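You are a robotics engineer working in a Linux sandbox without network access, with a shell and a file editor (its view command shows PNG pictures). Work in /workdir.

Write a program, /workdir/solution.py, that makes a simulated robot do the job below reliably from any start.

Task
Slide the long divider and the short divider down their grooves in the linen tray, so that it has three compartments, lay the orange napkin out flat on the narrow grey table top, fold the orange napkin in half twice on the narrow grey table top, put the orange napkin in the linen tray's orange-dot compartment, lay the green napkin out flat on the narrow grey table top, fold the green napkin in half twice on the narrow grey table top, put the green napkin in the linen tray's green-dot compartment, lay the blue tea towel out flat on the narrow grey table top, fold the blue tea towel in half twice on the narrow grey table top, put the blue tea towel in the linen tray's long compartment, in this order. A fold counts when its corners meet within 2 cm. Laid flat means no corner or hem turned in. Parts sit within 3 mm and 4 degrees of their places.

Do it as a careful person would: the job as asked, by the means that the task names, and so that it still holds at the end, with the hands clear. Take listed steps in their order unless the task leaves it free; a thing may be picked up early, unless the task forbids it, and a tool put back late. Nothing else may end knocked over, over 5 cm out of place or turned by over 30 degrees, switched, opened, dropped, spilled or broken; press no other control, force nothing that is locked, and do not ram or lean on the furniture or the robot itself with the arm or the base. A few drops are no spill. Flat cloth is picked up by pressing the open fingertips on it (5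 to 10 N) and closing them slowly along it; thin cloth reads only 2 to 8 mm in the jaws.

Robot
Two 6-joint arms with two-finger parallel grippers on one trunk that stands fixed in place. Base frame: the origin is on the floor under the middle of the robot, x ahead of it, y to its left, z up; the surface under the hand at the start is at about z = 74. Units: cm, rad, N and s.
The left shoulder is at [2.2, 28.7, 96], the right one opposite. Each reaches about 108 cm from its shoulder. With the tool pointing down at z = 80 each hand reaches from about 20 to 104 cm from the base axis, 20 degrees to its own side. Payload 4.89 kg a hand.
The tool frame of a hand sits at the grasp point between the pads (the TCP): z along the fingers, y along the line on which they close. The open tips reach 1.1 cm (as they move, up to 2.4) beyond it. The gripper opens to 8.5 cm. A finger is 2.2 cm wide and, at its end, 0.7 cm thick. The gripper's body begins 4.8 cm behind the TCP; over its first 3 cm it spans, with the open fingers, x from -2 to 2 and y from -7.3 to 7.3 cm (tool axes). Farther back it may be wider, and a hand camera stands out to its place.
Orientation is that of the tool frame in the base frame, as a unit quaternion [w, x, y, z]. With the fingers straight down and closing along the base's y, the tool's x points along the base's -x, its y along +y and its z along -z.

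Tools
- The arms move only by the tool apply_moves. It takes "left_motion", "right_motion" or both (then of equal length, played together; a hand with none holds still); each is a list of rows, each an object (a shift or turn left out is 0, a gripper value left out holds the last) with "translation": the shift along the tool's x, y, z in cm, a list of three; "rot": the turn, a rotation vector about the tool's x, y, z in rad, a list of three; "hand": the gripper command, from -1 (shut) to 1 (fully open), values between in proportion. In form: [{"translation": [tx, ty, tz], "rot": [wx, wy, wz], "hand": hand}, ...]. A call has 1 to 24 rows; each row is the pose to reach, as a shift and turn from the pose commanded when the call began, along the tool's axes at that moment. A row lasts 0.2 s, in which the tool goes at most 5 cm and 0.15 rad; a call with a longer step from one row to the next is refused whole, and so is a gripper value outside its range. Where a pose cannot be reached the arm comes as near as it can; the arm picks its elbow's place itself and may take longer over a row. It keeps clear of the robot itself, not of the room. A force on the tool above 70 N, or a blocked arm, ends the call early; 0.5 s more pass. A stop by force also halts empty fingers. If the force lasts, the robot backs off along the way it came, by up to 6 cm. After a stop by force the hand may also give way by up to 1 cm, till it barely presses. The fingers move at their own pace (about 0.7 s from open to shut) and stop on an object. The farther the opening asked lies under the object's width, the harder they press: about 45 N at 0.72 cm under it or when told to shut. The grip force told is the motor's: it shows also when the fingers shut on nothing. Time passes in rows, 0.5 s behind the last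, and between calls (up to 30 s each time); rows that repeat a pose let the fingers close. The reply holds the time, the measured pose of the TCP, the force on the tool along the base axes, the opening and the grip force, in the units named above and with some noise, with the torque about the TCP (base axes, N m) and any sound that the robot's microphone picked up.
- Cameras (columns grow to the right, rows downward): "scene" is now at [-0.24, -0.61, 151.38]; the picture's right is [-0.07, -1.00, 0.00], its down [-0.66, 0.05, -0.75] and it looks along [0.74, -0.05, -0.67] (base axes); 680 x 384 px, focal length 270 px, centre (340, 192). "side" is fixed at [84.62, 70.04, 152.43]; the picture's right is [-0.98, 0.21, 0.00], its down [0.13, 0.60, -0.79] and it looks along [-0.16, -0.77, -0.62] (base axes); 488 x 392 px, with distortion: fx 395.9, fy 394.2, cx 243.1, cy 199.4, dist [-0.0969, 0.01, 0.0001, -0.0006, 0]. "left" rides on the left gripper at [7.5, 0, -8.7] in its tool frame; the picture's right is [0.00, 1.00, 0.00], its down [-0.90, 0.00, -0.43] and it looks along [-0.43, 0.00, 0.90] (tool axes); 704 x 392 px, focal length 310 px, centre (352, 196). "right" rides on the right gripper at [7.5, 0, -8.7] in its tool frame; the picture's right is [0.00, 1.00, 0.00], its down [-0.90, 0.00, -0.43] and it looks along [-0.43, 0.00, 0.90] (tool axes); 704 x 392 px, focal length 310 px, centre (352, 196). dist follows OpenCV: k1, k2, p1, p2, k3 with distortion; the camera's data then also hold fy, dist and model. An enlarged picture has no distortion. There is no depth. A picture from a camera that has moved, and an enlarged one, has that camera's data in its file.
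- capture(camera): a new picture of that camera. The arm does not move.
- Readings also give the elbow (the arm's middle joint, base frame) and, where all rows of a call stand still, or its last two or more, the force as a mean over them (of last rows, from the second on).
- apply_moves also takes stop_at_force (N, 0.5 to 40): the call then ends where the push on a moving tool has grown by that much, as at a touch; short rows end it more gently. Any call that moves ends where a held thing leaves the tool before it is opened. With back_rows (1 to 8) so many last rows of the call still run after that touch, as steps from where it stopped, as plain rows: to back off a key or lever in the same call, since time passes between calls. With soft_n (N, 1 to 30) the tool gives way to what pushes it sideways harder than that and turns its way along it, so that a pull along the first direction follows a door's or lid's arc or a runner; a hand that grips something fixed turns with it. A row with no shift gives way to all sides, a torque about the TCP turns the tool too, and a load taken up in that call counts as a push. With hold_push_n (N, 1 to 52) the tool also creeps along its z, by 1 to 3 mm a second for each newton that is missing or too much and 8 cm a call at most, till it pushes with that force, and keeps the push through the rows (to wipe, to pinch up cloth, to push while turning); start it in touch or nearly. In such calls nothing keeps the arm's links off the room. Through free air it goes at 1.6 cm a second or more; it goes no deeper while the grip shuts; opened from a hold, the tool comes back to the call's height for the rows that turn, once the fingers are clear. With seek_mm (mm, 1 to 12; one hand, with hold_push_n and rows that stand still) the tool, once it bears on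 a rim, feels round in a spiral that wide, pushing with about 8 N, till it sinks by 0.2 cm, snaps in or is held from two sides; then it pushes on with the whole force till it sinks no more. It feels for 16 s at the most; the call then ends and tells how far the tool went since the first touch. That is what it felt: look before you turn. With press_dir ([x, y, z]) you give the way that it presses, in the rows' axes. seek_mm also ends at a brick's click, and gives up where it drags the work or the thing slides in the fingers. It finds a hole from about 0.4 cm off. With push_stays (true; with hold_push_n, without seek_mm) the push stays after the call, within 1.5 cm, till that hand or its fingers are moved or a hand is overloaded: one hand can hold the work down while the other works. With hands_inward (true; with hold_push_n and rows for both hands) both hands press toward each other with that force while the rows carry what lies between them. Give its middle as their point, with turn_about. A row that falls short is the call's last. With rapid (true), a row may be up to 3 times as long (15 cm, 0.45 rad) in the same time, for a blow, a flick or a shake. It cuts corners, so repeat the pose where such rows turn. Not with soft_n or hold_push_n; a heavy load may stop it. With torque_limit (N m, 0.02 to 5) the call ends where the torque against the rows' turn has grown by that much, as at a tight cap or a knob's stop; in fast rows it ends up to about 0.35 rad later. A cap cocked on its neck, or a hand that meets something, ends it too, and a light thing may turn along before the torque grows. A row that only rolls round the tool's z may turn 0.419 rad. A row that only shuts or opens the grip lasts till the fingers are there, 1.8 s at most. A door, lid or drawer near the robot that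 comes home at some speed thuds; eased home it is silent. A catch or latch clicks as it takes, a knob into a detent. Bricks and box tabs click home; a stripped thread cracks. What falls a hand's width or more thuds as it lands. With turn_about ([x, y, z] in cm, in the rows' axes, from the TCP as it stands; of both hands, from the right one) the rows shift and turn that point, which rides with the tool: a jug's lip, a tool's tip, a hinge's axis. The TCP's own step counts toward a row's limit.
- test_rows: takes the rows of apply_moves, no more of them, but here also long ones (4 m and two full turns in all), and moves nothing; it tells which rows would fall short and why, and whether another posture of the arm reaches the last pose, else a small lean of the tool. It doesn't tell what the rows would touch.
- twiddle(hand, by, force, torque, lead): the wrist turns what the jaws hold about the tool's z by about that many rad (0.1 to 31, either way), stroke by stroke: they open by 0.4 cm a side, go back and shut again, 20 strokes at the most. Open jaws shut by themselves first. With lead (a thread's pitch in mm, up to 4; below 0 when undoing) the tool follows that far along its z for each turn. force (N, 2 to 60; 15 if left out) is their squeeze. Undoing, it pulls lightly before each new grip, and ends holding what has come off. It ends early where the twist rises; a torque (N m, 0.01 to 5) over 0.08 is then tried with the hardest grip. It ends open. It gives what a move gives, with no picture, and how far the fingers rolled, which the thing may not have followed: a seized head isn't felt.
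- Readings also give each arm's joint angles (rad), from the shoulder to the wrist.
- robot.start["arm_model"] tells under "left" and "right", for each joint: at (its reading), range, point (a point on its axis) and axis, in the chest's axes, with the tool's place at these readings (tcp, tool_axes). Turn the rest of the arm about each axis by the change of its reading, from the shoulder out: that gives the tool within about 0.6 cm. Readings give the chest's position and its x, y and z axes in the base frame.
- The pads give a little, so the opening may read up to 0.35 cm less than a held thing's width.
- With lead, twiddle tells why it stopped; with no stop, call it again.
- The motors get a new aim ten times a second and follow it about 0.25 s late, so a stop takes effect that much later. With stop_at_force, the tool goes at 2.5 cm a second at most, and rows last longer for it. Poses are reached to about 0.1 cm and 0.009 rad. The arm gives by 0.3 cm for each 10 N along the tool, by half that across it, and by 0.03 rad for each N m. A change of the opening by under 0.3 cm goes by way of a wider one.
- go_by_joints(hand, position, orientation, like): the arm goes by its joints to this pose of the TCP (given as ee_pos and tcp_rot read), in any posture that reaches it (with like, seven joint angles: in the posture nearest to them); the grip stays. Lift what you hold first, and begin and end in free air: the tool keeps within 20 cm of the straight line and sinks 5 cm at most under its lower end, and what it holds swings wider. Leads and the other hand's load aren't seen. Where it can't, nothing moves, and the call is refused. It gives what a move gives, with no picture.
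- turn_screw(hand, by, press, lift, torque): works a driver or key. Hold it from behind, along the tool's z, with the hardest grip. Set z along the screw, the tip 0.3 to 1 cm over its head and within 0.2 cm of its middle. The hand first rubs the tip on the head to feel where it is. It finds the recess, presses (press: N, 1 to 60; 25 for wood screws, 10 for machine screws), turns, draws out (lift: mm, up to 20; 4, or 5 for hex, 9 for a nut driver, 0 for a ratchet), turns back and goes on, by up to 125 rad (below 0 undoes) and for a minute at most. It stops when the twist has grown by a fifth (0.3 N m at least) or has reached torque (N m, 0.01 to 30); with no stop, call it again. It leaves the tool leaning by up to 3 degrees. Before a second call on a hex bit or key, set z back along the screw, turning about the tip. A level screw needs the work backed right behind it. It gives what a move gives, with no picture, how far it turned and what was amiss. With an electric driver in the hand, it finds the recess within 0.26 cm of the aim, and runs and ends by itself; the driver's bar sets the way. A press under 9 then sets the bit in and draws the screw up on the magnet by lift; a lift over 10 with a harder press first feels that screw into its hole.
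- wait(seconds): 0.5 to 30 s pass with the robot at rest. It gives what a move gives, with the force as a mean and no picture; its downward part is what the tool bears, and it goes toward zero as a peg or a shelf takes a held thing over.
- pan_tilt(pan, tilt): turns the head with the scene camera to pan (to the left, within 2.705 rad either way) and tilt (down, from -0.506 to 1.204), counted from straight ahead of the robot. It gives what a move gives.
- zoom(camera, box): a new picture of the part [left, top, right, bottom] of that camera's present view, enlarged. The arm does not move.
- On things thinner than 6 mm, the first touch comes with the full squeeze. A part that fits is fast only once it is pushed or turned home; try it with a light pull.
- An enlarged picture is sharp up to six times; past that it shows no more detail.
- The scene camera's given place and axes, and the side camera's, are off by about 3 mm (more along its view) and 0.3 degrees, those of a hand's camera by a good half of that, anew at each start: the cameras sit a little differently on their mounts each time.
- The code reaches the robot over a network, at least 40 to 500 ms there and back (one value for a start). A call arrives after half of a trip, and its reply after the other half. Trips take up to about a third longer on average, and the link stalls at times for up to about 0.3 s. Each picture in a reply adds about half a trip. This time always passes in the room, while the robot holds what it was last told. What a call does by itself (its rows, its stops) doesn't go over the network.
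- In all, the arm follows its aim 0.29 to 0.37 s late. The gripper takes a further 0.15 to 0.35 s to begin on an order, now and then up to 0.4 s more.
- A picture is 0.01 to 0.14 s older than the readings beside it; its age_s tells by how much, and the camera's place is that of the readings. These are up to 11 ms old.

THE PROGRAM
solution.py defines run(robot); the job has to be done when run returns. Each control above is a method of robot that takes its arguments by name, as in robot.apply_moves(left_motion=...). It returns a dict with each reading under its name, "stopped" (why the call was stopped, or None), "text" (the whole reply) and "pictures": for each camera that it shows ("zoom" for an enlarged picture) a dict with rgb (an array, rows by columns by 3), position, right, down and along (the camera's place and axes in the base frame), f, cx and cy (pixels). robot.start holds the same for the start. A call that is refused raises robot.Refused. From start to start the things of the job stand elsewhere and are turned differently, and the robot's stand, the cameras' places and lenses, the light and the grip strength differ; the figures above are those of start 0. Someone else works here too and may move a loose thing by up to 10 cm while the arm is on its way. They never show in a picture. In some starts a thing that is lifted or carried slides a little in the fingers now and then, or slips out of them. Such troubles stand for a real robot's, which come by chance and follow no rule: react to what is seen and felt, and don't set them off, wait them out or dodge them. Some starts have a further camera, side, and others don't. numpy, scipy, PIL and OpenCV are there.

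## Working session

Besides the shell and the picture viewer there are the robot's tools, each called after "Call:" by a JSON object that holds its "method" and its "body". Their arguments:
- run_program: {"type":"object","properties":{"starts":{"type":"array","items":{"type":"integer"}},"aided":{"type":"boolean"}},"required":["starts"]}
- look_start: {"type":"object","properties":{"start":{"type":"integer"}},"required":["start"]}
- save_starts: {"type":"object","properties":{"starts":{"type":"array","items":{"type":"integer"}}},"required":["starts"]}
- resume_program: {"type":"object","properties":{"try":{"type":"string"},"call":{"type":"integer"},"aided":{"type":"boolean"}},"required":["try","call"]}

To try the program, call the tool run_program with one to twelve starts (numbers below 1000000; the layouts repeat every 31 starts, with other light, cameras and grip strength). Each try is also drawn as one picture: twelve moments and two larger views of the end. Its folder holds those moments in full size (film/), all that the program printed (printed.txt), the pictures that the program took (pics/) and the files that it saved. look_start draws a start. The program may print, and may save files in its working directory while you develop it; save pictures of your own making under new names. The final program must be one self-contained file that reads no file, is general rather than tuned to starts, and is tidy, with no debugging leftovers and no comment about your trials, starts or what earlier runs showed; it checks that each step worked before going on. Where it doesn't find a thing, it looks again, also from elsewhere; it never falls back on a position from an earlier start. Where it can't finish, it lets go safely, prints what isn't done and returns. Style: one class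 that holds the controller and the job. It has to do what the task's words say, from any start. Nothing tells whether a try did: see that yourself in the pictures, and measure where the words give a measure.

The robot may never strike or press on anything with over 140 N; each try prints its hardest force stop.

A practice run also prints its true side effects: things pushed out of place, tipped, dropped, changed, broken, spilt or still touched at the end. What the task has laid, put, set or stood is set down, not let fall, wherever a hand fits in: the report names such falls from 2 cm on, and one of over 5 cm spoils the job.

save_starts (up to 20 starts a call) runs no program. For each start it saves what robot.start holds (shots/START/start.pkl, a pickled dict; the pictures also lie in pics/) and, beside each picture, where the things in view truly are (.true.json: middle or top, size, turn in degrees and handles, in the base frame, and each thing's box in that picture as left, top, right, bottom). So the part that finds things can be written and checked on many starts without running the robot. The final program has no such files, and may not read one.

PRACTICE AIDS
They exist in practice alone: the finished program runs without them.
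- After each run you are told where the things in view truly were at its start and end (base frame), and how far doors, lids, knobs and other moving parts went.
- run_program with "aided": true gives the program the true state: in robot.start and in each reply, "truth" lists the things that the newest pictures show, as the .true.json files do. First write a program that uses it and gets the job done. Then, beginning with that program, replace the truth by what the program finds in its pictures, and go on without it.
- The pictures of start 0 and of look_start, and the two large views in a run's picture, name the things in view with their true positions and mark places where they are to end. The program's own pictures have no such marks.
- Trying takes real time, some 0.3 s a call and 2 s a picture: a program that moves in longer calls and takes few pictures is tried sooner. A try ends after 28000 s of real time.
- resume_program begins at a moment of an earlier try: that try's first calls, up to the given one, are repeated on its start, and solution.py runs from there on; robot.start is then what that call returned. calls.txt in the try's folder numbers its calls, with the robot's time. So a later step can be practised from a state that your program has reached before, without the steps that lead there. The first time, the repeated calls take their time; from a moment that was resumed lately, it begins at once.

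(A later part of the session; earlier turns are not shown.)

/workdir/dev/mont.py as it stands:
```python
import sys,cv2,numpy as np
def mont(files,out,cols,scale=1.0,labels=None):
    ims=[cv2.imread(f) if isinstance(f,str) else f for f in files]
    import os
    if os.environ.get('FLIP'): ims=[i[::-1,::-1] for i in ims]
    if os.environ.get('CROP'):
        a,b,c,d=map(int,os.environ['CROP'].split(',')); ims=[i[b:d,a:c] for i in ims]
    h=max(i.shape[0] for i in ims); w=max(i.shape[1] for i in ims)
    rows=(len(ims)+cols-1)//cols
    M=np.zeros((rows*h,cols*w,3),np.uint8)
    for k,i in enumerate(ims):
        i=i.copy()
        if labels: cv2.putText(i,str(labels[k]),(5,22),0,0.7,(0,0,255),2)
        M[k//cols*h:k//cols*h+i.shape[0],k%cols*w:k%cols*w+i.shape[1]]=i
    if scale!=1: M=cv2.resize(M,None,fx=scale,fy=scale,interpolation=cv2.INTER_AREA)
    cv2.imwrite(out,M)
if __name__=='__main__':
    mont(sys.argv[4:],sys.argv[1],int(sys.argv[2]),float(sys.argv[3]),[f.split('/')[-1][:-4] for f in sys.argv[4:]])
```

View /tmp/a.png

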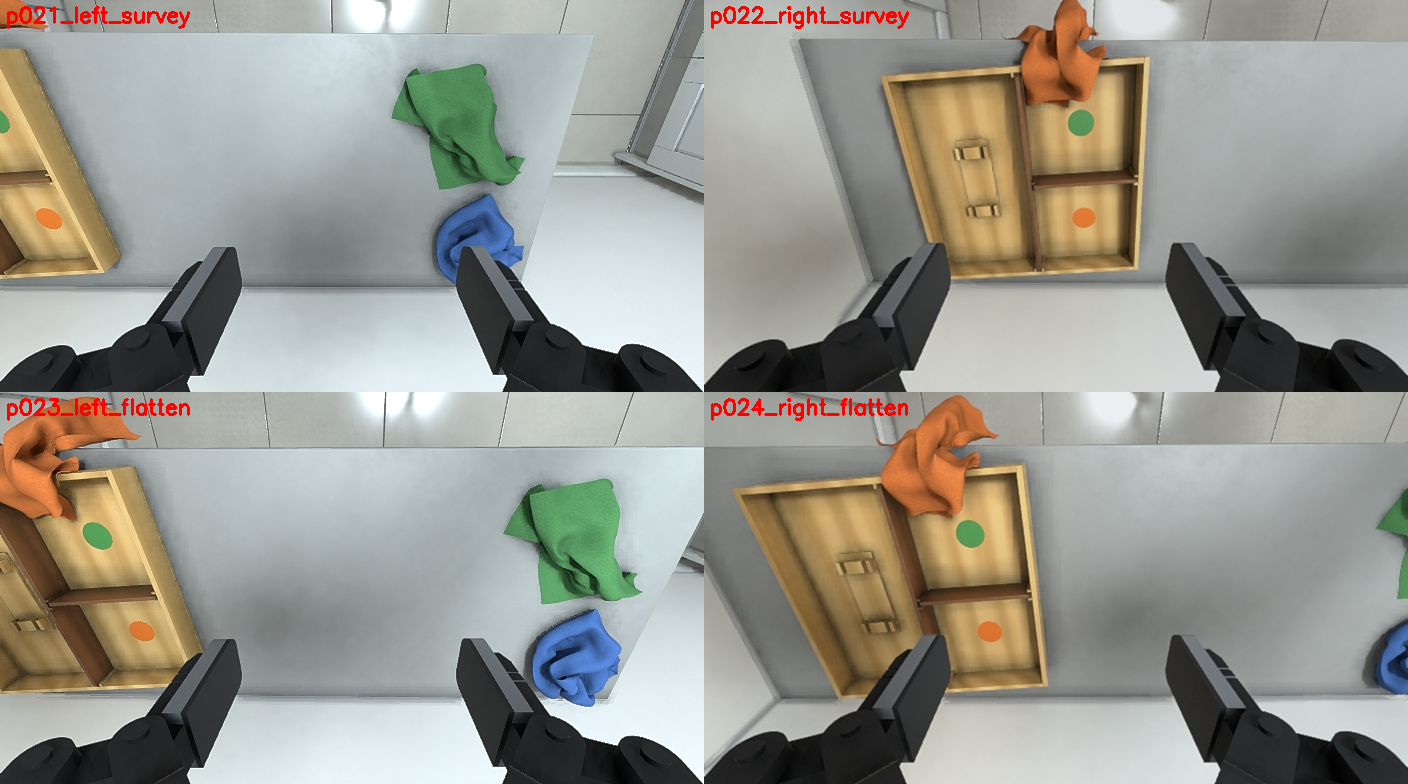

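```bash
cd /workdir; python3 dev/mont.py /tmp/a.png 2 1.0 runs/032_start38/p017_right_survey.png runs/032_start38/p018_right_move_stand.png runs/032_start38/p020_right_survey.png runs/032_start38/p016_left_survey.png; sed -n 86,102p runs/032_start38/calls.txt | cut -c1-200; cat src/c_rigid.py
```

```text
86 148.2 s apply_moves
87 151.6 s apply_moves
88 151.6 s capture
89 156.8 s apply_moves
90 159.6 s apply_moves
91 161.8 s apply_moves
92 163.2 s apply_moves
93 166.7 s apply_moves
94 169.0 s apply_moves
95 170.3 s apply_moves
96 171.7 s apply_moves
97 175.0 s apply_moves
98 175.1 s capture
99 175.3 s capture
100 179.7 s apply_moves
101 182.1 s apply_moves
102 187.9 s apply_moves

    # ------------------------------------------------------------ the tray

    def open_table(self):
        """The cells of the map that lie outside the tray."""
        return beyond(self.tray, TRAY_SIZE, MAP) > 0.8

    def floor_at(self, point):
        return TRAY_FLOOR_Z if beyond(self.tray, TRAY_SIZE, point) < 0 else TABLE_Z

    def locate_tray(self, views, tolerance):
        """Updates the tray's place, if it is off by more than this. Returns whether the tray is seen."""
        if self.tray is not None:
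            place, _, fitting = fit_box(views, "wood", self.tray, TRAY_SIZE, TABLE_Z, TRAY_RIM_Z, (0.8, 0.3))
            if fitting > 0.6:
                if norm((place - self.tray) * [1, 1, 18]) > tolerance:
                    self.tray = place
                return True
        place, score = match_rectangle(colour_map(views, "wood", TRAY_RIM_Z), TRAY_SIZE, 0.7, 0.06)
        if score < 0.55:
            return False
        options = [place + [0, 0, k * np.pi / 2] for k in range(4)]
        if self.tray is None:
            place = max(options, key=lambda option: sum(
                view.share(colour, at_height(placed(option, dot + rectangle(1.5, 1.5)), TRAY_FLOOR_Z))
                for view, (colour, dot) in product(views, DOTS.items())))
        else:
            place = min(options, key=lambda option: abs(wrap(option[2] - self.tray[2])))
        self.tray = fit_box(views, "wood", place, TRAY_SIZE, TABLE_Z, TRAY_RIM_Z, (1.5, 0.6, 0.3))[0]
        return True

    def measure_tray(self):
        """Fits the tray in views from several sides, which also calibrates the right camera."""
        self.tray = None
        views = self.survey()
        self.table_left = 4 + max(Shape(views, cloth.colour, self.open_table()).outline[:, 1].max() for cloth in CLOTHS)
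        self.stand_home = self.stand_on_table(views, 0.42)
        self.step_aside("left")
        outward = arm_bearing("right", self.tray)
        views = views[1:] + [self.look_at("right", self.tray, 40, outward + turn, 0.36) for turn in (-1.4, 1.4)]
        views.append(self.look_at("right", self.tray, 29, handy_yaw("right", self.tray, self.tray[2], np.pi / 2), 0.1))
        mount = self.mount["right"].copy()
        self.tray, _, fitting = fit_box(views, "wood", self.tray, TRAY_SIZE, TABLE_Z, TRAY_RIM_Z, (1.5, 0.6, 0.3), mount=mount)
        if fitting < 0.7:
            raise Trouble("the views of the tray disagree")
        self.mount["right"] = mount

    def check_tray(self, near, tolerance, colour=None):
        """Sees whether the tray has moved, looking past what the right hand holds (a cloth of this
        colour): from a pose near it, and in case of doubt from higher up."""
        def look_from(goal):
            self.move(speed=20, right=[goal])
            view = self.look("right")
            if colour:
                held = ndimage.binary_opening(view.mask(colour), iterations=3)
                view.clear &= ~ndimage.binary_dilation(held, iterations=5)
            return view

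        known, outward = self.tray, arm_bearing("right", self.tray)
        if self.locate_tray([look_from(near)], tolerance) and self.tray is known:
            return
        self.tray = known
        views = [look_from(self.viewpoint("right", known, 43, outward + turn, 0.42)) for turn in (-0.9, 0.9)]
        if not self.locate_tray(views, tolerance):
            raise Trouble("the tray is not in sight")

    # ------------------------------------------------------------ carrying long things

    @staticmethod
    def carrying_yaws(start, goal, period):
        """The right hand's yaws for taking a long thing across its width at one place and setting
        it down at another. The thing looks the same when turned by `period`."""
        options = []
        for half_turns in (-1, 0, 1):
            first = handy_yaw("right", start, start[2] + np.pi / 2, np.pi) + half_turns * np.pi
            second = handy_yaw("right", goal, first + goal[2] - start[2], period)
            rolls = abs(first - arm_bearing("right", start)), abs(second - arm_bearing("right", goal))
            options.append((max(rolls), first, second))
        return min(options)[1:]

    @staticmethod
    def placing_pose(grasp, place, period):
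        """The pose of the right hand that has a divider standing at a place in the tray. The grasp is
        the hand's pose in the divider's frame, with the height counted from its lower edge."""
        yaw = handy_yaw("right", place, place[2] + grasp[3], period)
        place = np.append(place[:2], yaw - grasp[3])
        return pose(placed(place, grasp[:2]), TRAY_FLOOR_Z + grasp[2], yaw, placed([0, 0, place[2]], grasp[4:]))

    def set_down(self, goal, force):
        """Sets down what the right hand holds, pressing it with this force, and lets go."""
        self.rise(goal[2] + 9, "right")
        self.move(right=[shifted(goal, dz=9), shifted(goal, dz=3)])
        self.feel("right", shifted(goal, dz=-1), force)
        self.set_gap(self.gap("right") + 1.8, "right")
        self.rise(88, "right")

    def carry(self, place, width, hold, goal, lowest=TABLE_Z):
        """Grips a low thing across its width, `hold` cm from its middle and with the tips no lower
        than given, and sets it down at a goal."""
        first, second = self.carrying_yaws(place, goal, np.pi)
        goal = np.append(goal[:2], place[2] + second - first)
        take, put = (pose(placed(end, (0, hold)), max(self.floor_at(end), z) + 0.1 - tip_rise(width), yaw)
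                     for end, yaw, z in ((place, first, lowest), (goal, second, TABLE_Z)))
        self.travel(min(width + 2.6, OPEN), right=shifted(take, dz=5))
        self.feel("right", take, 6)
        self.grip("right")
        if not 0.3 < self.gap("right") < width + 1:
            raise Trouble("the fingers did not close on the thing's sides")
        self.set_down(put, 3)

    def uncover(self, place, size, views):
        """Moves back a cloth that touches a thing. Returns whether there was one."""
        for cloth in CLOTHS:
            with suppress(NotInSight):
                shape = Shape(views, cloth.colour, self.open_table())
                if beyond(place, size, shape.outline).min() < 1.2 and shape.centre[0] < 93:
                    self.move_heap("right", shape, (min(shape.centre[0] + 10, 96), shape.centre[1]))
                    return True
        return False

    # ------------------------------------------------------------ the dividers

    def seat(self, divider):
        return compose(self.tray, divider.seat)

    def hide_seated(self, views, dividers):
        for view, divider in product(views, dividers):
            view.hide_box(self.seat(divider), np.add(divider.size, 0.8), TRAY_FLOOR_Z, DIVIDER_TOP_Z + 0.2)

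    def wall_distance(self, seated, points, stand=None):
        """How far points are from the tray's walls, from these seated dividers and from the stand."""
        boxes = [(self.seat(divider), divider.size) for divider in seated] + [(stand, STAND_SIZE)] * (stand is not None)
        return np.min([abs(beyond(self.tray, TRAY_SIZE, points) + 0.4)] + [beyond(*box, points) for box in boxes], 0)

    def spot_divider(self, divider, seated, views):
        """The rough place of a loose divider, and whether it seems to stand upright."""
        self.hide_seated(views, seated)
        free, found = self.wall_distance(seated, MAP) > 0.9, []
        for upright, region in product((True, False), (free & self.open_table(), free)):
            size, z = (divider.size, DIVIDER_TOP_Z) if upright else ((DIVIDER_HEIGHT, divider.size[1]), TABLE_Z + 1)
            place, score = match_rectangle(colour_map(views, "brown", z, 0) * region, size, 0.9, 0.025)
            if score > 0.6:
                return place, upright
            found.append((score, place, upright))
        score, place, upright = max(found, key=lambda option: option[0])
        if score < 0.3:
            raise NotInSight(f"the {divider.name} is not in sight")
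        return place, upright

    def find_divider(self, divider, place):
        """Looks closely at a loose divider. If it stands upright, returns its exact place and the view."""
        for turn, slant in ((0, 0), (np.pi / 2, 0.3)):
            view = self.look_at("right", place, 29, handy_yaw("right", place, place[2] + turn, np.pi), slant)
            exact = measure_upright(view, divider, place)
            if exact is not None:
                return exact, view
        return None

    def recover(self, divider, seated, place, views):
        """Takes a fallen divider one step on: away from a wall, down on to the tray's floor, or
        from there on to its edge."""
        close = [self.look_at("right", place, 38, arm_bearing("right", place) + turn, 0.4) for turn in (-1.3, 1.3, 0)]
        self.hide_seated(close, seated)
        middle, axes, share = fit_plate(close, place, divider.size[1])
        if share < 0.5:
            raise NotInSight(f"the {divider.name} cannot be made out")
        place = np.append(middle[:2], bearing(axes[:, 1]) - np.pi / 2)
        width = norm(axes[:2, [0, 2]].T) @ (divider.size[0], DIVIDER_HEIGHT)
        jaws = np.linspace((-1, 0), (1, 0), 13) * (width / 2 + 2)
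        stand = self.stand_on_table(views, 0.42)
        if stand is not None and middle[2] > TABLE_Z + 1.3 and beyond(stand, STAND_SIZE, middle) < 1:
            stand = None                                # the divider lies on top of it
        holds = [hold for hold in np.array([0.07, -0.07, 0.2, -0.2, 0.33, -0.33]) * divider.size[1]
                 if self.wall_distance(seated, placed(place, jaws + (0, hold)), stand).min() > 1.4]
        spine = placed(place, np.linspace((0, -0.42), (0, 0.42), 30) * divider.size[1])
        if not holds:
            away = max((compose(place, (x, 0, 0)) for x in (-4, 4)),
                       key=lambda end: self.wall_distance(seated, end, stand))
            self.slide({"right": (0, 0)}, [place, away], max(middle[2], TRAY_FLOOR_Z) + 3.4 - width / 2)
        elif (abs(axes[2, 0]) > 0.96 and abs(holds[0]) < 0.1 * divider.size[1]
              and beyond(self.tray, TRAY_SIZE, middle) < 0 and self.wall_distance(seated, spine).min() > 0.6):
            self.stand_up(divider, place, holds[0], views)
        else:
            self.carry(place, width, holds[0], compose(self.tray, divider.rest), middle[2] + holds[0] * axes[2, 1] - 1)

    def stand_up(self, divider, place, hold, views):
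        """Lays a flat divider on the table's front edge, takes it there by its rim and stands it in the tray."""
        front = np.array([TABLE_FRONT + 0.7, 0, 0])
        front[1] = clearest_offset(views, COLOURS, front + [1.5, 0, 0], (6, divider.size[1] + 4), range(-24, 16, 3))
        self.carry(place, DIVIDER_HEIGHT, hold, front)
        self.grip_edge({"right": front[1] + abs(hold)}, 3.0, 0)
        self.move(speed=12, right=[hem_pose("right", (GRIP_X + run, front[1] + abs(hold)), TABLE_Z + z, pitch, toe=0)
                                   for run, z, pitch in ((0, 5, 0.9), (3, 12, 0))])
        grasp = pose((0, abs(hold)), front[0] + DIVIDER_HEIGHT / 2 - GRIP_X, np.pi / 2)
        self.set_down(self.placing_pose(grasp, compose(self.tray, divider.rest), np.pi), 8)

    def take_divider(self, divider, place, view):
        """Grips an upright divider and lifts it. Returns the grasp."""
        offsets = (2.4, -2.4, 4, -4, 6, -6) if divider.ribbed else (0, 2, -2, 4, -4, 5.5, -5.5)
        hold = (0, clearest_offset([view], [cloth.colour for cloth in CLOTHS], place, (4, 4), offsets))
        yaw = self.carrying_yaws(place, self.seat(divider), divider.period)[0]
        take = pose(placed(place, hold), DIVIDER_TOP_Z - DIVIDER_GRIP, yaw)
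        self.move(right=[(shifted(take, dz=8), 2.4), shifted(take, dz=DIVIDER_GRIP + 0.6)])
        if self.feel("right", take, 6):
            raise Trouble(f"the fingers met the {divider.name}")
        self.grip("right")
        if not 0.3 < self.gap("right") < 1.3:
            raise Trouble(f"the {divider.name} is not in the fingers")
        held, along = self.where("right"), heading(place[2] + np.pi / 2)
        self.move(right=[shifted(held, dz=2)], speed=8)
        self.rise(held[2] + 10, "right")
        return pose((0, (held[:2] - place[:2]) @ along), held[2] - STAND_FLOOR_Z, yaw - place[2], (0, held[4:] @ along))

    def settle(self, goal, lever):
        """Brings the right hand down toward a pose, correcting the errors that show at the end of a lever."""
        self.move(right=[shifted(goal, dz=4), shifted(goal, dz=2.2)])
        for rest in (1.6, 1.0, 0.4):
            error = (self.where("right") - goal) * [1, 1, 0, 1, 1, 1]
            if norm(error[:2]) + lever * abs(error[3]) < 0.08:
                break
            self.play({"right": ([shifted(goal + 0.2 * error, dz=rest + 0.3)], [None])})
            self.lower_by("right", 0.3)

    def probe_grooves(self, aim, across):
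        """Lowers a held divider a little way into its grooves, in small steps. Returns None, or
        where it sticks: its height over the rim, and the torques about its pitch and the vertical."""
        rim = aim[2] + TRAY_RIM_Z - TRAY_FLOOR_Z
        free = np.array(self.readings["right_moment"])
        for height in np.arange(0.6, -1.1, -0.18):
            stopped = self.lower_by("right", self.where("right")[2] - rim - height, stop_at_force=6)
            if stopped and "right" not in self.holding():
                raise Trouble(stopped)
            torque = self.readings["right_moment"] - free
            if stopped or abs(torque[:2] @ across) > 0.13 or self.force("right")[2] > 3.5:
                return height, torque[:2] @ across, torque[2]
        return None

    def enter_grooves(self, divider, aim):
        """Feels a held divider's ends into their grooves. Returns whether they went in."""
        length, along, across = divider.size[1], heading(aim[3]), heading(aim[3] + np.pi / 2)
        hold = (aim[:2] - placed(self.tray, divider.seat[:2])) @ along
        searches = {end: [(-0.16, 0), (-0.14, 0), (0.2, 0.25), (0, -0.5)] for end in (1, -1)}
        for _ in range(5):
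            self.settle(shifted(aim, dz=TRAY_RIM_Z - TRAY_FLOOR_Z + 0.8), length / 2)
            stuck = self.probe_grooves(aim, across)
            if stuck is None:
                return True
            height, pitching, turning = stuck
            end = 1 if pitching < 0 else -1
            if height > 0.5 or not searches[end]:
                break
            if abs(turning) > 0.55 * abs(pitching):
                forward, sideways = 0, 0.13 * end * np.sign(turning)
            else:
                forward, sideways = searches[end].pop(0)
            aim = shifted(aim, *end * forward * along + sideways * (0.5 + end * hold / length) * across)
            aim[3] += end * sideways / length
        return False

    def insert_divider(self, divider, grasp):
        """Slides a held divider down its grooves, or else stands it in the tray for a new grip."""
        self.check_tray(self.viewpoint("right", self.tray, 43, arm_bearing("right", self.tray), 0.42), 0.2)
        aim = self.placing_pose(grasp, self.seat(divider), divider.period)
        if not self.enter_grooves(divider, aim):
            self.set_down(self.placing_pose(grasp, compose(self.tray, divider.rest), divider.period), 8)
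            raise Trouble(f"the {divider.name} does not enter its grooves")
        self.lower_by("right", self.where("right")[2] - aim[2] - 0.6, 1.8, soft_n=1, stop_at_force=12)
        self.lower_by("right", self.where("right")[2] - aim[2] + 0.5, stop_at_force=10)
        self.set_gap(2.4, "right")

    def shows_in_seat(self, divider, view, above):
        """For each end of a divider's seat, the share of a line so far above its top that is brown."""
        lines = [np.linspace([0, 0.3], [0, 0.45], 9) * divider.size[1] * end for end in (1, -1)]
        return [view.share("brown", at_height(placed(self.seat(divider), line),
                                              TRAY_FLOOR_Z + DIVIDER_HEIGHT + above)) for line in lines]

    def press_home(self, divider):
        """Presses a divider down at both ends. Returns whether it is felt and seen to sit in its seat."""
        seat, top = self.seat(divider), TRAY_FLOOR_Z + DIVIDER_HEIGHT
        yaw, heights = handy_yaw("right", seat, seat[2], np.pi), []
        for end in (1, -1):
            touch = pose(placed(seat, (0, end * 0.27 * divider.size[1])), top, yaw)
            self.travel(0, right=shifted(touch, dz=3))
            self.feel("right", shifted(touch, dz=-1), 12)
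            heights.append(self.where("right")[2] - top)
        view = self.look_at("right", seat, 36, yaw, 0.45)
        return (-0.7 < min(heights) and max(heights) < 0.25 and min(self.shows_in_seat(divider, view, -0.1)) > 0.7
                and max(self.shows_in_seat(divider, view, 1.2)) < 0.3)

    def fit_divider(self, divider):
        """Finds a divider, stands it up if it has fallen, and seats it in the tray."""
        seated = DIVIDERS[:DIVIDERS.index(divider)]
        for _ in range(6):
            views = self.survey()
            self.step_aside("left")
            if min(self.shows_in_seat(divider, views[1], -0.3)) > 0.6 and self.press_home(divider):
                return
            place, upright = self.spot_divider(divider, seated, views)
            found = upright and self.find_divider(divider, place)
            if found:
                self.insert_divider(divider, self.take_divider(divider, *found))
                if self.press_home(divider):
                    return
            elif not self.uncover(place, divider.size, views):
                self.recover(divider, seated, place, views)
        raise Trouble(f"the {divider.name} does not sit in its grooves")

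    # ------------------------------------------------------------ the stand

    def stand_on_table(self, views, least=0.55):
        """The place of the dividers' stand if at least so much of it shows on the open table, else None."""
        region = ((beyond(self.tray, TRAY_SIZE, MAP) > 2) & (MAP[..., 0] < TABLE_BACK - 2)
                  & (MAP[..., 1] > self.tray[1]) & (MAP[..., 1] < self.table_left))
        place, score = match_rectangle(colour_map(views, "wood", TABLE_Z + 0.9, 0) * region, STAND_SIZE, 0.4, 0.04)
        return place if score > least else None

    def stand_in_tray(self):
        """The place of the stand in the long compartment, where only its edges set it off from the wood."""
        middle = compose(self.tray, TOWEL.compartment)
        view = self.look_at("right", middle, 32, handy_yaw("right", middle, middle[2], np.pi), 0.2)
        edges = (colour_map([view], "edge", TRAY_FLOOR_Z + 1.2, 0) > 0.6) & (beyond(middle, TOWEL.room, MAP) < -2.5)
        return match_rectangle(edges.astype(np.float32), STAND_SIZE, 0.4, 0.04)[0]

    def move_stand(self, place, goal):
        """Carries the stand from about this place on the table, or from the tray if it is None."""
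        self.step_aside("left")
        if place is None:
            self.carry(self.stand_in_tray(), STAND_SIZE[0], 4.6, goal)
            return
        view = self.look_at("right", place, 30, 0, 0.25)
        place = self.stand_on_table([view])
        if place is None:
            raise NotInSight("the stand is not in sight")
        hold = clearest_offset([view], [cloth.colour for cloth in CLOTHS], place, (10, 4), (4.6, -4.6, 0))
        self.carry(place, STAND_SIZE[0], hold, goal)

    def return_stand(self):
        """Puts the stand back where it stood."""
        for _ in range(5):
            place = self.stand_on_table(self.survey())
            if place is not None and norm(place[:2] - self.stand_home[:2]) < 2.5 \
                    and abs(wrap(place[2] - self.stand_home[2], np.pi)) < 0.2:
                return
            with self.forgiving():
                self.move_stand(place, self.stand_home)
        raise Trouble("the stand is not back in its place")
```

View /tmp/a.png

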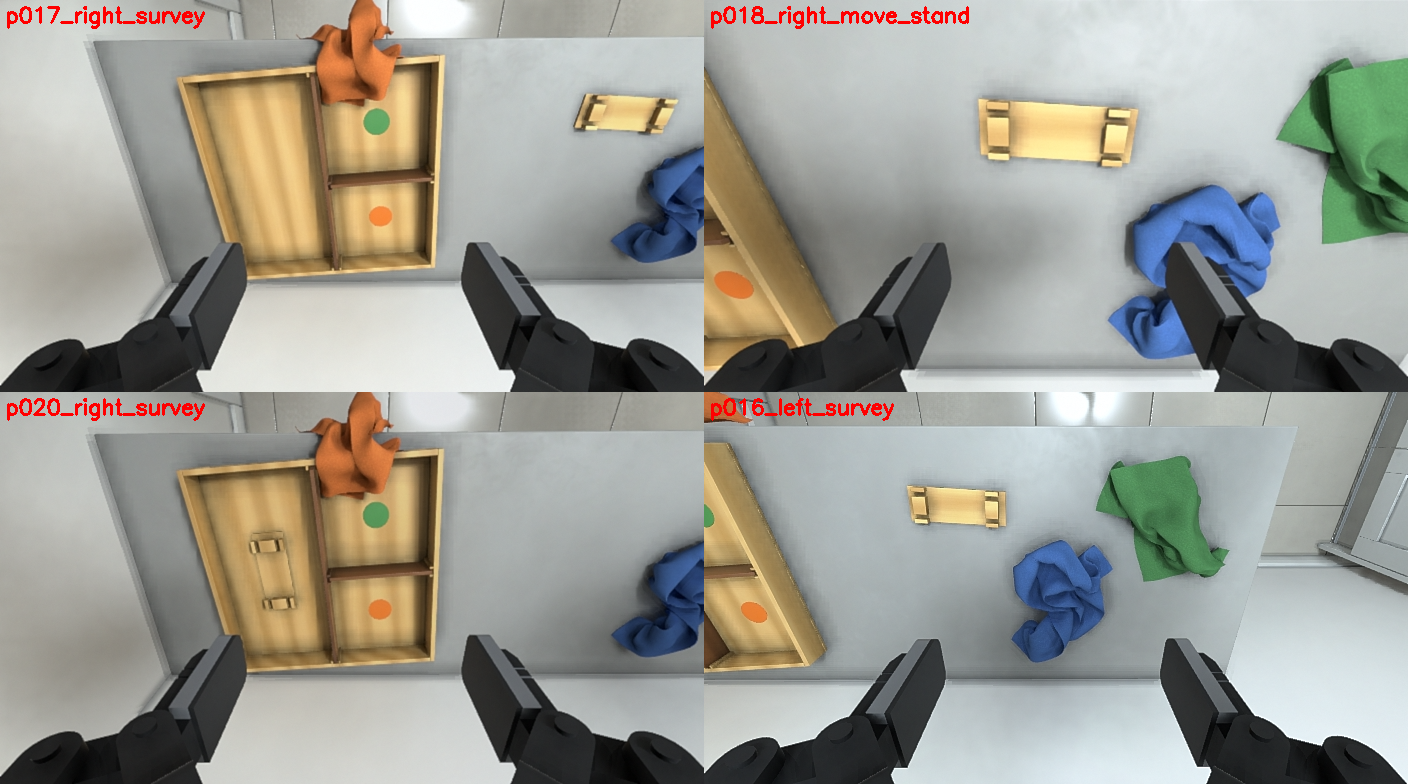

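```bash
cd /workdir; r=runs/032_start38; python3 dev/mont.py /tmp/a.png 3 0.7 $r/p002_right_survey.png $r/p007_right_survey.png $r/p008_right_find_divider.png $r/p009_right_check_tray.png $r/p010_right_press_home.png $r/p012_right_survey.png $r/p013_right_find_divider.png $r/p014_right_check_tray.png $r/p015_right_press_home.png; sed -n 1,22p $r/log.txt | cut -c1-200
```

```text
3 6 c3 p2 fit [0.19,0.25,0.02] 1.0
3 8 c3 p2 < stand_on_table [71.0,-10.5,3.04]
21 29 c10 p5 fit [-0.01,-0.1,-0.0] 0.99
21 29 c10 p5 > fit_divider long
28 44 c14 p7 < spot_divider ([69.5,-10.75,3.08] True)
33 50 c16 p8 < find_divider ([69.62,-10.23,6.22] v)
40 60 c19 p8 grip r [69.74,-4.15,76.12,1.51,0.0,0.01] F [0.0,0.0,-0.0] gap 0.58 gf 35
46 74 c23 p9 fit [-0.04,-0.02,-0.0] 0.96
64 104 c40 p9 < probe_grooves None
76 120 c45 p9 height -0.04 True
81 125 c47 p9 height -0.02 True
83 129 c49 p10 < press_home True
83 129 c49 p10 > fit_divider short
90 140 c53 p12 < spot_divider ([72.5,-11.0,3.08] True)
95 146 c55 p13 < find_divider ([72.78,-10.42,3.08] v)
102 156 c58 p13 grip r [72.94,-10.45,76.26,1.51,-0.0,0.0] F [-0.0,-0.0,0.0] gap 0.6 gf 35
108 179 c62 p14 fit [-0.02,0.01,-0.0] 0.89
121 210 c73 p14 < probe_grooves None
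132 227 c78 p14 height -0.03 True
138 233 c80 p14 height -0.02 True
140 237 c82 p15 < press_home True
140 237 c82 p15 > put_away orange
```

View /tmp/a.png

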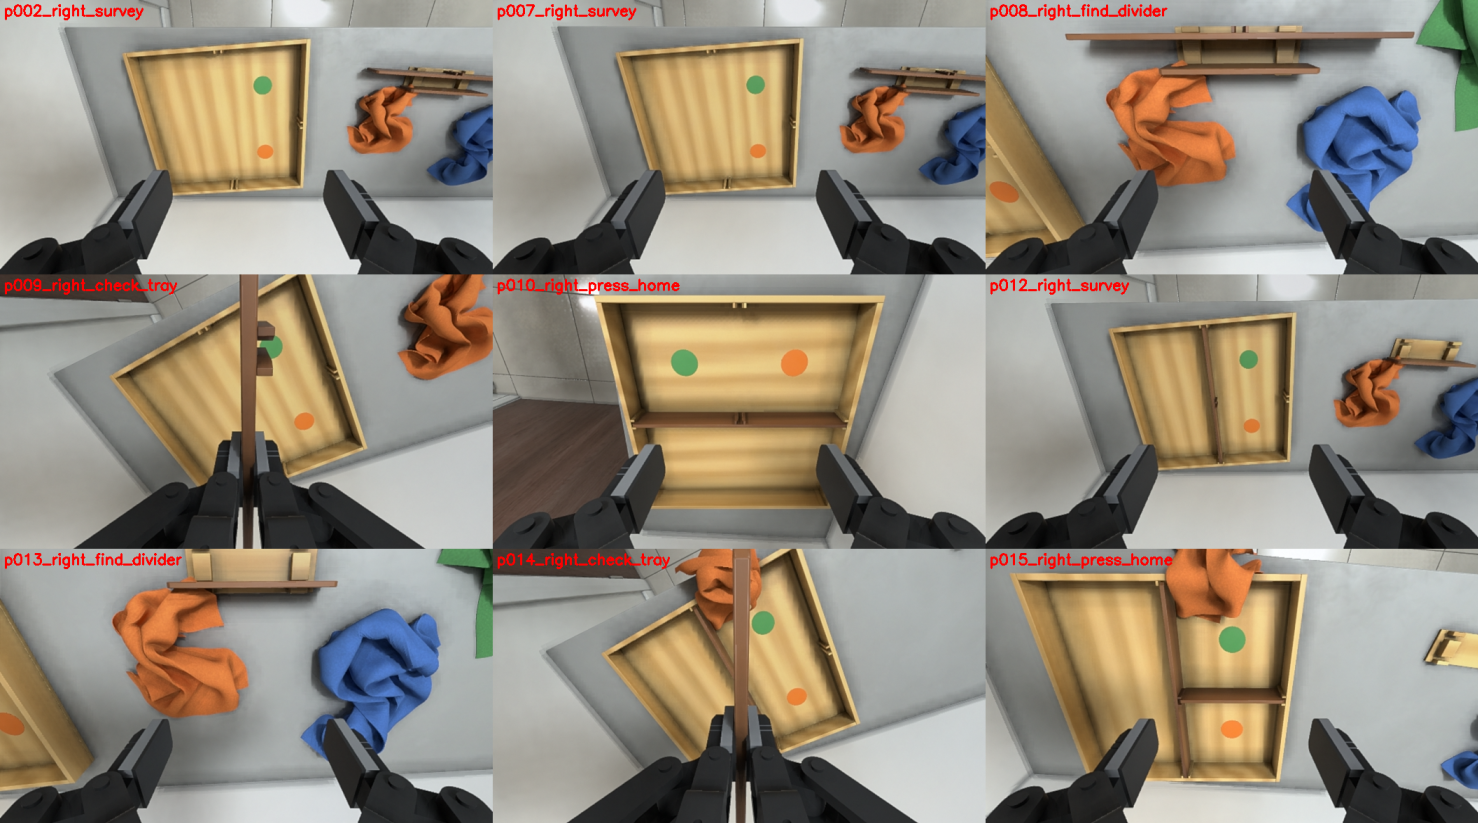

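```bash
cd /workdir; grep -n "uncover" old/src030/*.py old/src031/*.py; for r in runs/03[012]_start*; do n=$(grep -n "put_away orange" $r/log.txt | head -1 | cut -d: -f1); [ -z "$n" ] && n=9999; head -$n $r/log.txt | grep -H --label=$r "move_heap" | cut -c1-120; done; cat src/z_dev.py
```

```text
old/src030/c_rigid.py:102:    def uncover(self, place, size, views):
old/src030/c_rigid.py:282:            self.uncover(place, divider.size, views)
old/src030/d_cloth.py:366:                self.uncover(stand, STAND_SIZE, views)
old/src031/c_rigid.py:110:    def uncover(self, place, size, views):
old/src031/c_rigid.py:292:            if self.uncover(place, divider.size, views):
old/src031/d_cloth.py:370:                if not self.uncover(stand, STAND_SIZE, views):
runs/030_start34:90 79 c53 p12 > move_heap right (93.81 -17.25)
runs/030_start36:91 74 c53 p12 > move_heap right (92.7 -32.26)
runs/030_start37:86 72 c49 p12 > move_heap right (94.39 -22.23)
runs/030_start38:86 72 c51 p12 > move_heap right (92.36 -20.11)
runs/031_start38:95 107 c57 p14 > move_heap right (92.29 -20.08)
runs/031_start38:119 174 c66 p16 > move_heap right (96 -18.99)
runs/031_start38:217 332 c106 p28 > move_heap right (96 -16.86)
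runs/031_start38:241 411 c115 p30 > move_heap right (96 -13.99)
runs/031_start38:255 420 c119 p30 SETBACK stopped in row 3 (right hand): the held thing left the tool; the commanded pos

import time, json, traceback, sys
STARTS={(81.7,-57.0):0,(83.5,-62.6):1,(82.7,-57.8):2,(82.7,-62.4):3,(81.3,-57.6):4,(82.3,-64.7):5,(84.8,-63.9):6,(81.9,-59.8):7,(81.3,-58.1):8,(82.6,-56.0):9,(83.2,-55.7):10,(83.8,-66.3):11,(84.5,-72.0):12,(82.3,-59.2):13,(83.1,-60.2):14,(82.8,-67.0):15,(82.5,-59.1):16,(81.8,-58.0):17,(84.6,-55.6):18,(85.8,-57.3):19,(81.7,-56.9):20,(83.2,-60.3):21,(82.8,-65.2):22,(82.8,-58.3):23,(80.9,-72.8):24,(84.0,-57.9):25,(83.2,-59.5):26,(85.8,-59.2):27,(82.6,-56.3):28,(83.0,-63.5):29,(82.9,-55.8):30}
class OutOfTime(Exception): pass
def fmt(x):
    if isinstance(x,(Cloth,Divider)): return x.name.split()[0]
    if isinstance(x,Shape): return 'shape'
    if isinstance(x,View): return 'v'
    if isinstance(x,(bool,np.bool_)): return str(bool(x))
    if isinstance(x,(np.ndarray,float,np.floating)): return str(np.round(np.asarray(x,float),2).tolist()).replace(' ','')
    if isinstance(x,dict): return '{'+' '.join(f'{k}:{fmt(v)}' for k,v in x.items())+'}'
    if isinstance(x,(list,tuple)): return '('+' '.join(fmt(v) for v in x)+')'
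    if callable(x): return x.__name__
    return str(x)
def top_image(view,y0,half=32,res=0.125):
    X,Y=np.meshgrid(np.arange(108,54,-res),np.arange(y0+half,y0-half,-res),indexing='ij')
    P=view.project(np.stack([X,Y,np.full_like(X,74.3)],-1)).astype(np.float32)
    return np.clip(cv2.remap(view.rgb,P[...,0],P[...,1],cv2.INTER_CUBIC)[:,:,::-1]*255,0,255).astype(np.uint8)
Job=LinenJob
class Dev(Job):
    limit=1e9; zooms=True
    def __init__(self,robot):
        global DEV; DEV=self
        self.T={}; self.t0=time.time(); self.f=open('log.txt','w'); self.np=0; self.nc=0; self.tag=''; self.last_drawn=None
        self.readings=robot.start; self.layout=None
        self.take_truth(robot.start)
        if 'linen tray' in self.T:
            c=self.T['linen tray']['centre']
            self.layout=STARTS[min(STARTS,key=lambda k:np.hypot(k[0]-c[0],k[1]-c[1]))]
        super().__init__(robot)
    def take_truth(self,r):
        for t in r.get('truth',[]): self.T[t['name']]=t
    def note(self,*a):
        print(f"{self.readings.get('clock',0):.0f} {time.time()-self.t0:.0f} c{self.nc} p{self.np}",*[fmt(x) for x in a],file=self.f,flush=True)
    def command(self,name,**kw):
        if time.time()-self.t0>self.limit: raise OutOfTime()
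        r=super().command(name,**kw); self.nc+=1
        self.take_truth(r)
        if r.get('stopped') and 'by as much as was asked' not in r['stopped']: self.note('STOP',r['stopped'][:90])
        for k in r:
            if 'sound' in k or 'heard' in k: self.note('SOUND',r[k])
        if name in ('capture','zoom'):
            pic=list(r['pictures'].values())[0]; self.np+=1
            st=[f.name for f in traceback.extract_stack() if f.name not in ('command','look','look_at','look_ahead','traced','view_cloth','zoom_at','look_from') and f.name[0]!='<']
            n=f"p{self.np:03d}_{kw['camera']}{'Z' if name=='zoom' else ''}_{self.tag or st[-1]}"
            cv2.imwrite(n+'.png',pic['rgb'][:,:,::-1],[cv2.IMWRITE_PNG_COMPRESSION,1])
            meta={k:(v.tolist() if isinstance(v,np.ndarray) else v) for k,v in pic.items() if k!='rgb'}
            meta['truth']=self.T; meta['now']={k:v for k,v in self.readings.items() if k.startswith(('left_','right_','clock'))}
            meta['white']=self.white[kw['camera']].tolist(); meta['mount']=self.mount[kw['camera']].tolist()
            meta['tray']=None if self.tray is None else self.tray.tolist()
            json.dump(meta,open(n+'.json','w'))
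        return r
    def show(self,tag,*hs):
        n=self.readings
        self.note(tag,*[x for h in hs for x in (h[0],self.where(h),'F',self.force(h).round(0),'gap',n[h+'_finger_gap'],'gf',round(n[h+'_grip_force']))])
    def zoom_at(self,view,camera,point,half):
        u,v=view.project(point); h,w=view.hue.shape
        hh=min(max(view.focal*half/norm(np.asarray(point)-view.position),h/12),h/2-1); hw=hh*w/h
        u=np.clip(u,hw,w-hw); v=np.clip(v,hh,h-hh)
        self.command('zoom',camera=camera,box=[int(x) for x in (u-hw,v-hh,u+hw,v+hh)])
    def true(self,name):
        t=self.T.get(name)
        return None if t is None else np.array(t['corners']) if 'corners' in t else np.array([*t['centre'],np.radians(t.get('yaw',0))])
    def let_go_safely(self):
        self.note('SETBACK',sys.exc_info()[1],[f.name for f in traceback.extract_tb(sys.exc_info()[2]) if f.name!='traced'][2:])
        super().let_go_safely()
    def view_cloth(self,cloth,y):
        s=super().view_cloth(cloth,y); c=s.corners(); who=sys._getframe(1).f_code.co_name
        self.note('SEE',who,round(s.area/np.prod(cloth.size),2),'sides',norm(c-np.roll(c,1,0)).round(1),'gaps',s.gaps(c).round(1),'at',s.box()[0],'nearx',c[1:3,0].round(1))
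        y0=s.centre[1]; im=np.ascontiguousarray(top_image(s.views[0],y0)); px=lambda p:(int((y0+32-p[1])*8),int((108-p[0])*8))
        self.last_drawn=(im,px,f'top{self.np:03d}_{who}.png'); cv2.imwrite(self.last_drawn[2],im)
        if who=='neat_corners' and self.zooms:
            self.zoom_at(s.views[1],'right',at_height(s.centre,74.5),max(s.box()[1][0],s.box()[1][1]*0.56)*0.56)
        return s
    def pinch(self,grasps):
        if self.last_drawn:
            im,px,n=self.last_drawn; self.last_drawn=None
            for g in grasps.values():
                d=heading(g[3]+np.pi/2)*2.25; cv2.line(im,px(g[:2]+d),px(g[:2]-d),(0,255,255),3)
            cv2.imwrite(n,im)
        super().pinch(grasps); self.note('pinch',[self.gap(h) for h in grasps])
    def grip(self,*hs):
        super().grip(*hs); self.show('grip',*hs)
    def slide(self,spots,places,*a,**k):
        super().slide(spots,places,*a,**k)
        self.note('wiped' if k.get('still') else 'slid',[norm(self.where(h)[:2]-placed(np.array(places[-1],float),s)) for h,s in spots.items()],[self.where(h)[2] for h in spots],np.array(places[0],float),np.array(places[-1],float))
    def feel(self,hand,goal,force,*a):
        r=super().feel(hand,goal,force,*a)
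        if sys._getframe(1).f_code.co_name=='press_home': self.note('height',self.where(hand)[2]-79.4,r)
        return r
    def locate_tray(self,view,tol):
        old=self.tray; r=super().locate_tray(view,tol)
        if old is not None and (not r or old is not self.tray): self.note('TRAY CHANGED',r,self.tray-old)
        return r
    def is_stowed(self,cloth):
        r=super().is_stowed(cloth)
        if self.zooms: self.zoom_at(self.look('right'),'right',at_height(placed(self.tray,cloth.compartment[:2]),75),max(cloth.size)*0.33)
        t=self.true(cloth.name); p=compose(self.tray,cloth.compartment)
        self.note('STOWED',r,None if t is None else placed([0,0,-p[2]],t-[*p[:2],0]).round(1)); return r
def trace(name,before):
    inner=getattr(Dev,name)
    def traced(self,*a,**k):
        if before: self.note('>',name,*[x for x in a if not isinstance(x,(View,Shape,dict,list)) and np.size(fmt(x))and len(fmt(x))<40])
        r=inner(self,*a,**k)
        if not before: self.note('<',name,r)
        return r
    traced.__name__=name
    setattr(Dev,name,traced)
for n in 'fit_divider recover stand_up put_away move_heap carry fold stow relay spread lift_by trail draw_in return_stand'.split(): trace(n,True)
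for n in 'spot_divider find_divider probe_grooves press_home stand_on_table stand_in_tray make_room'.split(): trace(n,False)
_fit=fit_box
def fit_box(views,colour,place,size,*a,**k):
    r=_fit(views,colour,place,size,*a,**k)
    if size==TRAY_SIZE and 'DEV' in globals() and any(f.name in('check_tray','measure_tray') for f in traceback.extract_stack()): DEV.note('fit',r[0]-place,r[2])
    return r
_fp=fit_plate
def fit_plate(*a):
    r=_fp(*a); DEV.note('plate',r[0],r[1][:,0],r[1][:,1],r[2],[DEV.true(d.name) for d in DIVIDERS]); return r
_fc=find_corner
def find_corner(view,colour,guess,side):
    r=_fc(view,colour,guess,side); DEV.note('aim',None if r is None else (r-guess).round(1)); return r
_rect=Shape.is_rectangle
def _rect2(s,size,*a):
    r=_rect(s,size,*a)
    if sys._getframe(1).f_code.co_name=='is_stowed':
        c=s.corners(); DEV.note('intray',r,round(s.area/np.prod(size),2),norm(c-np.roll(c,1,0)).round(1),s.gaps(c).round(1))
    return r
Shape.is_rectangle=_rect2
```

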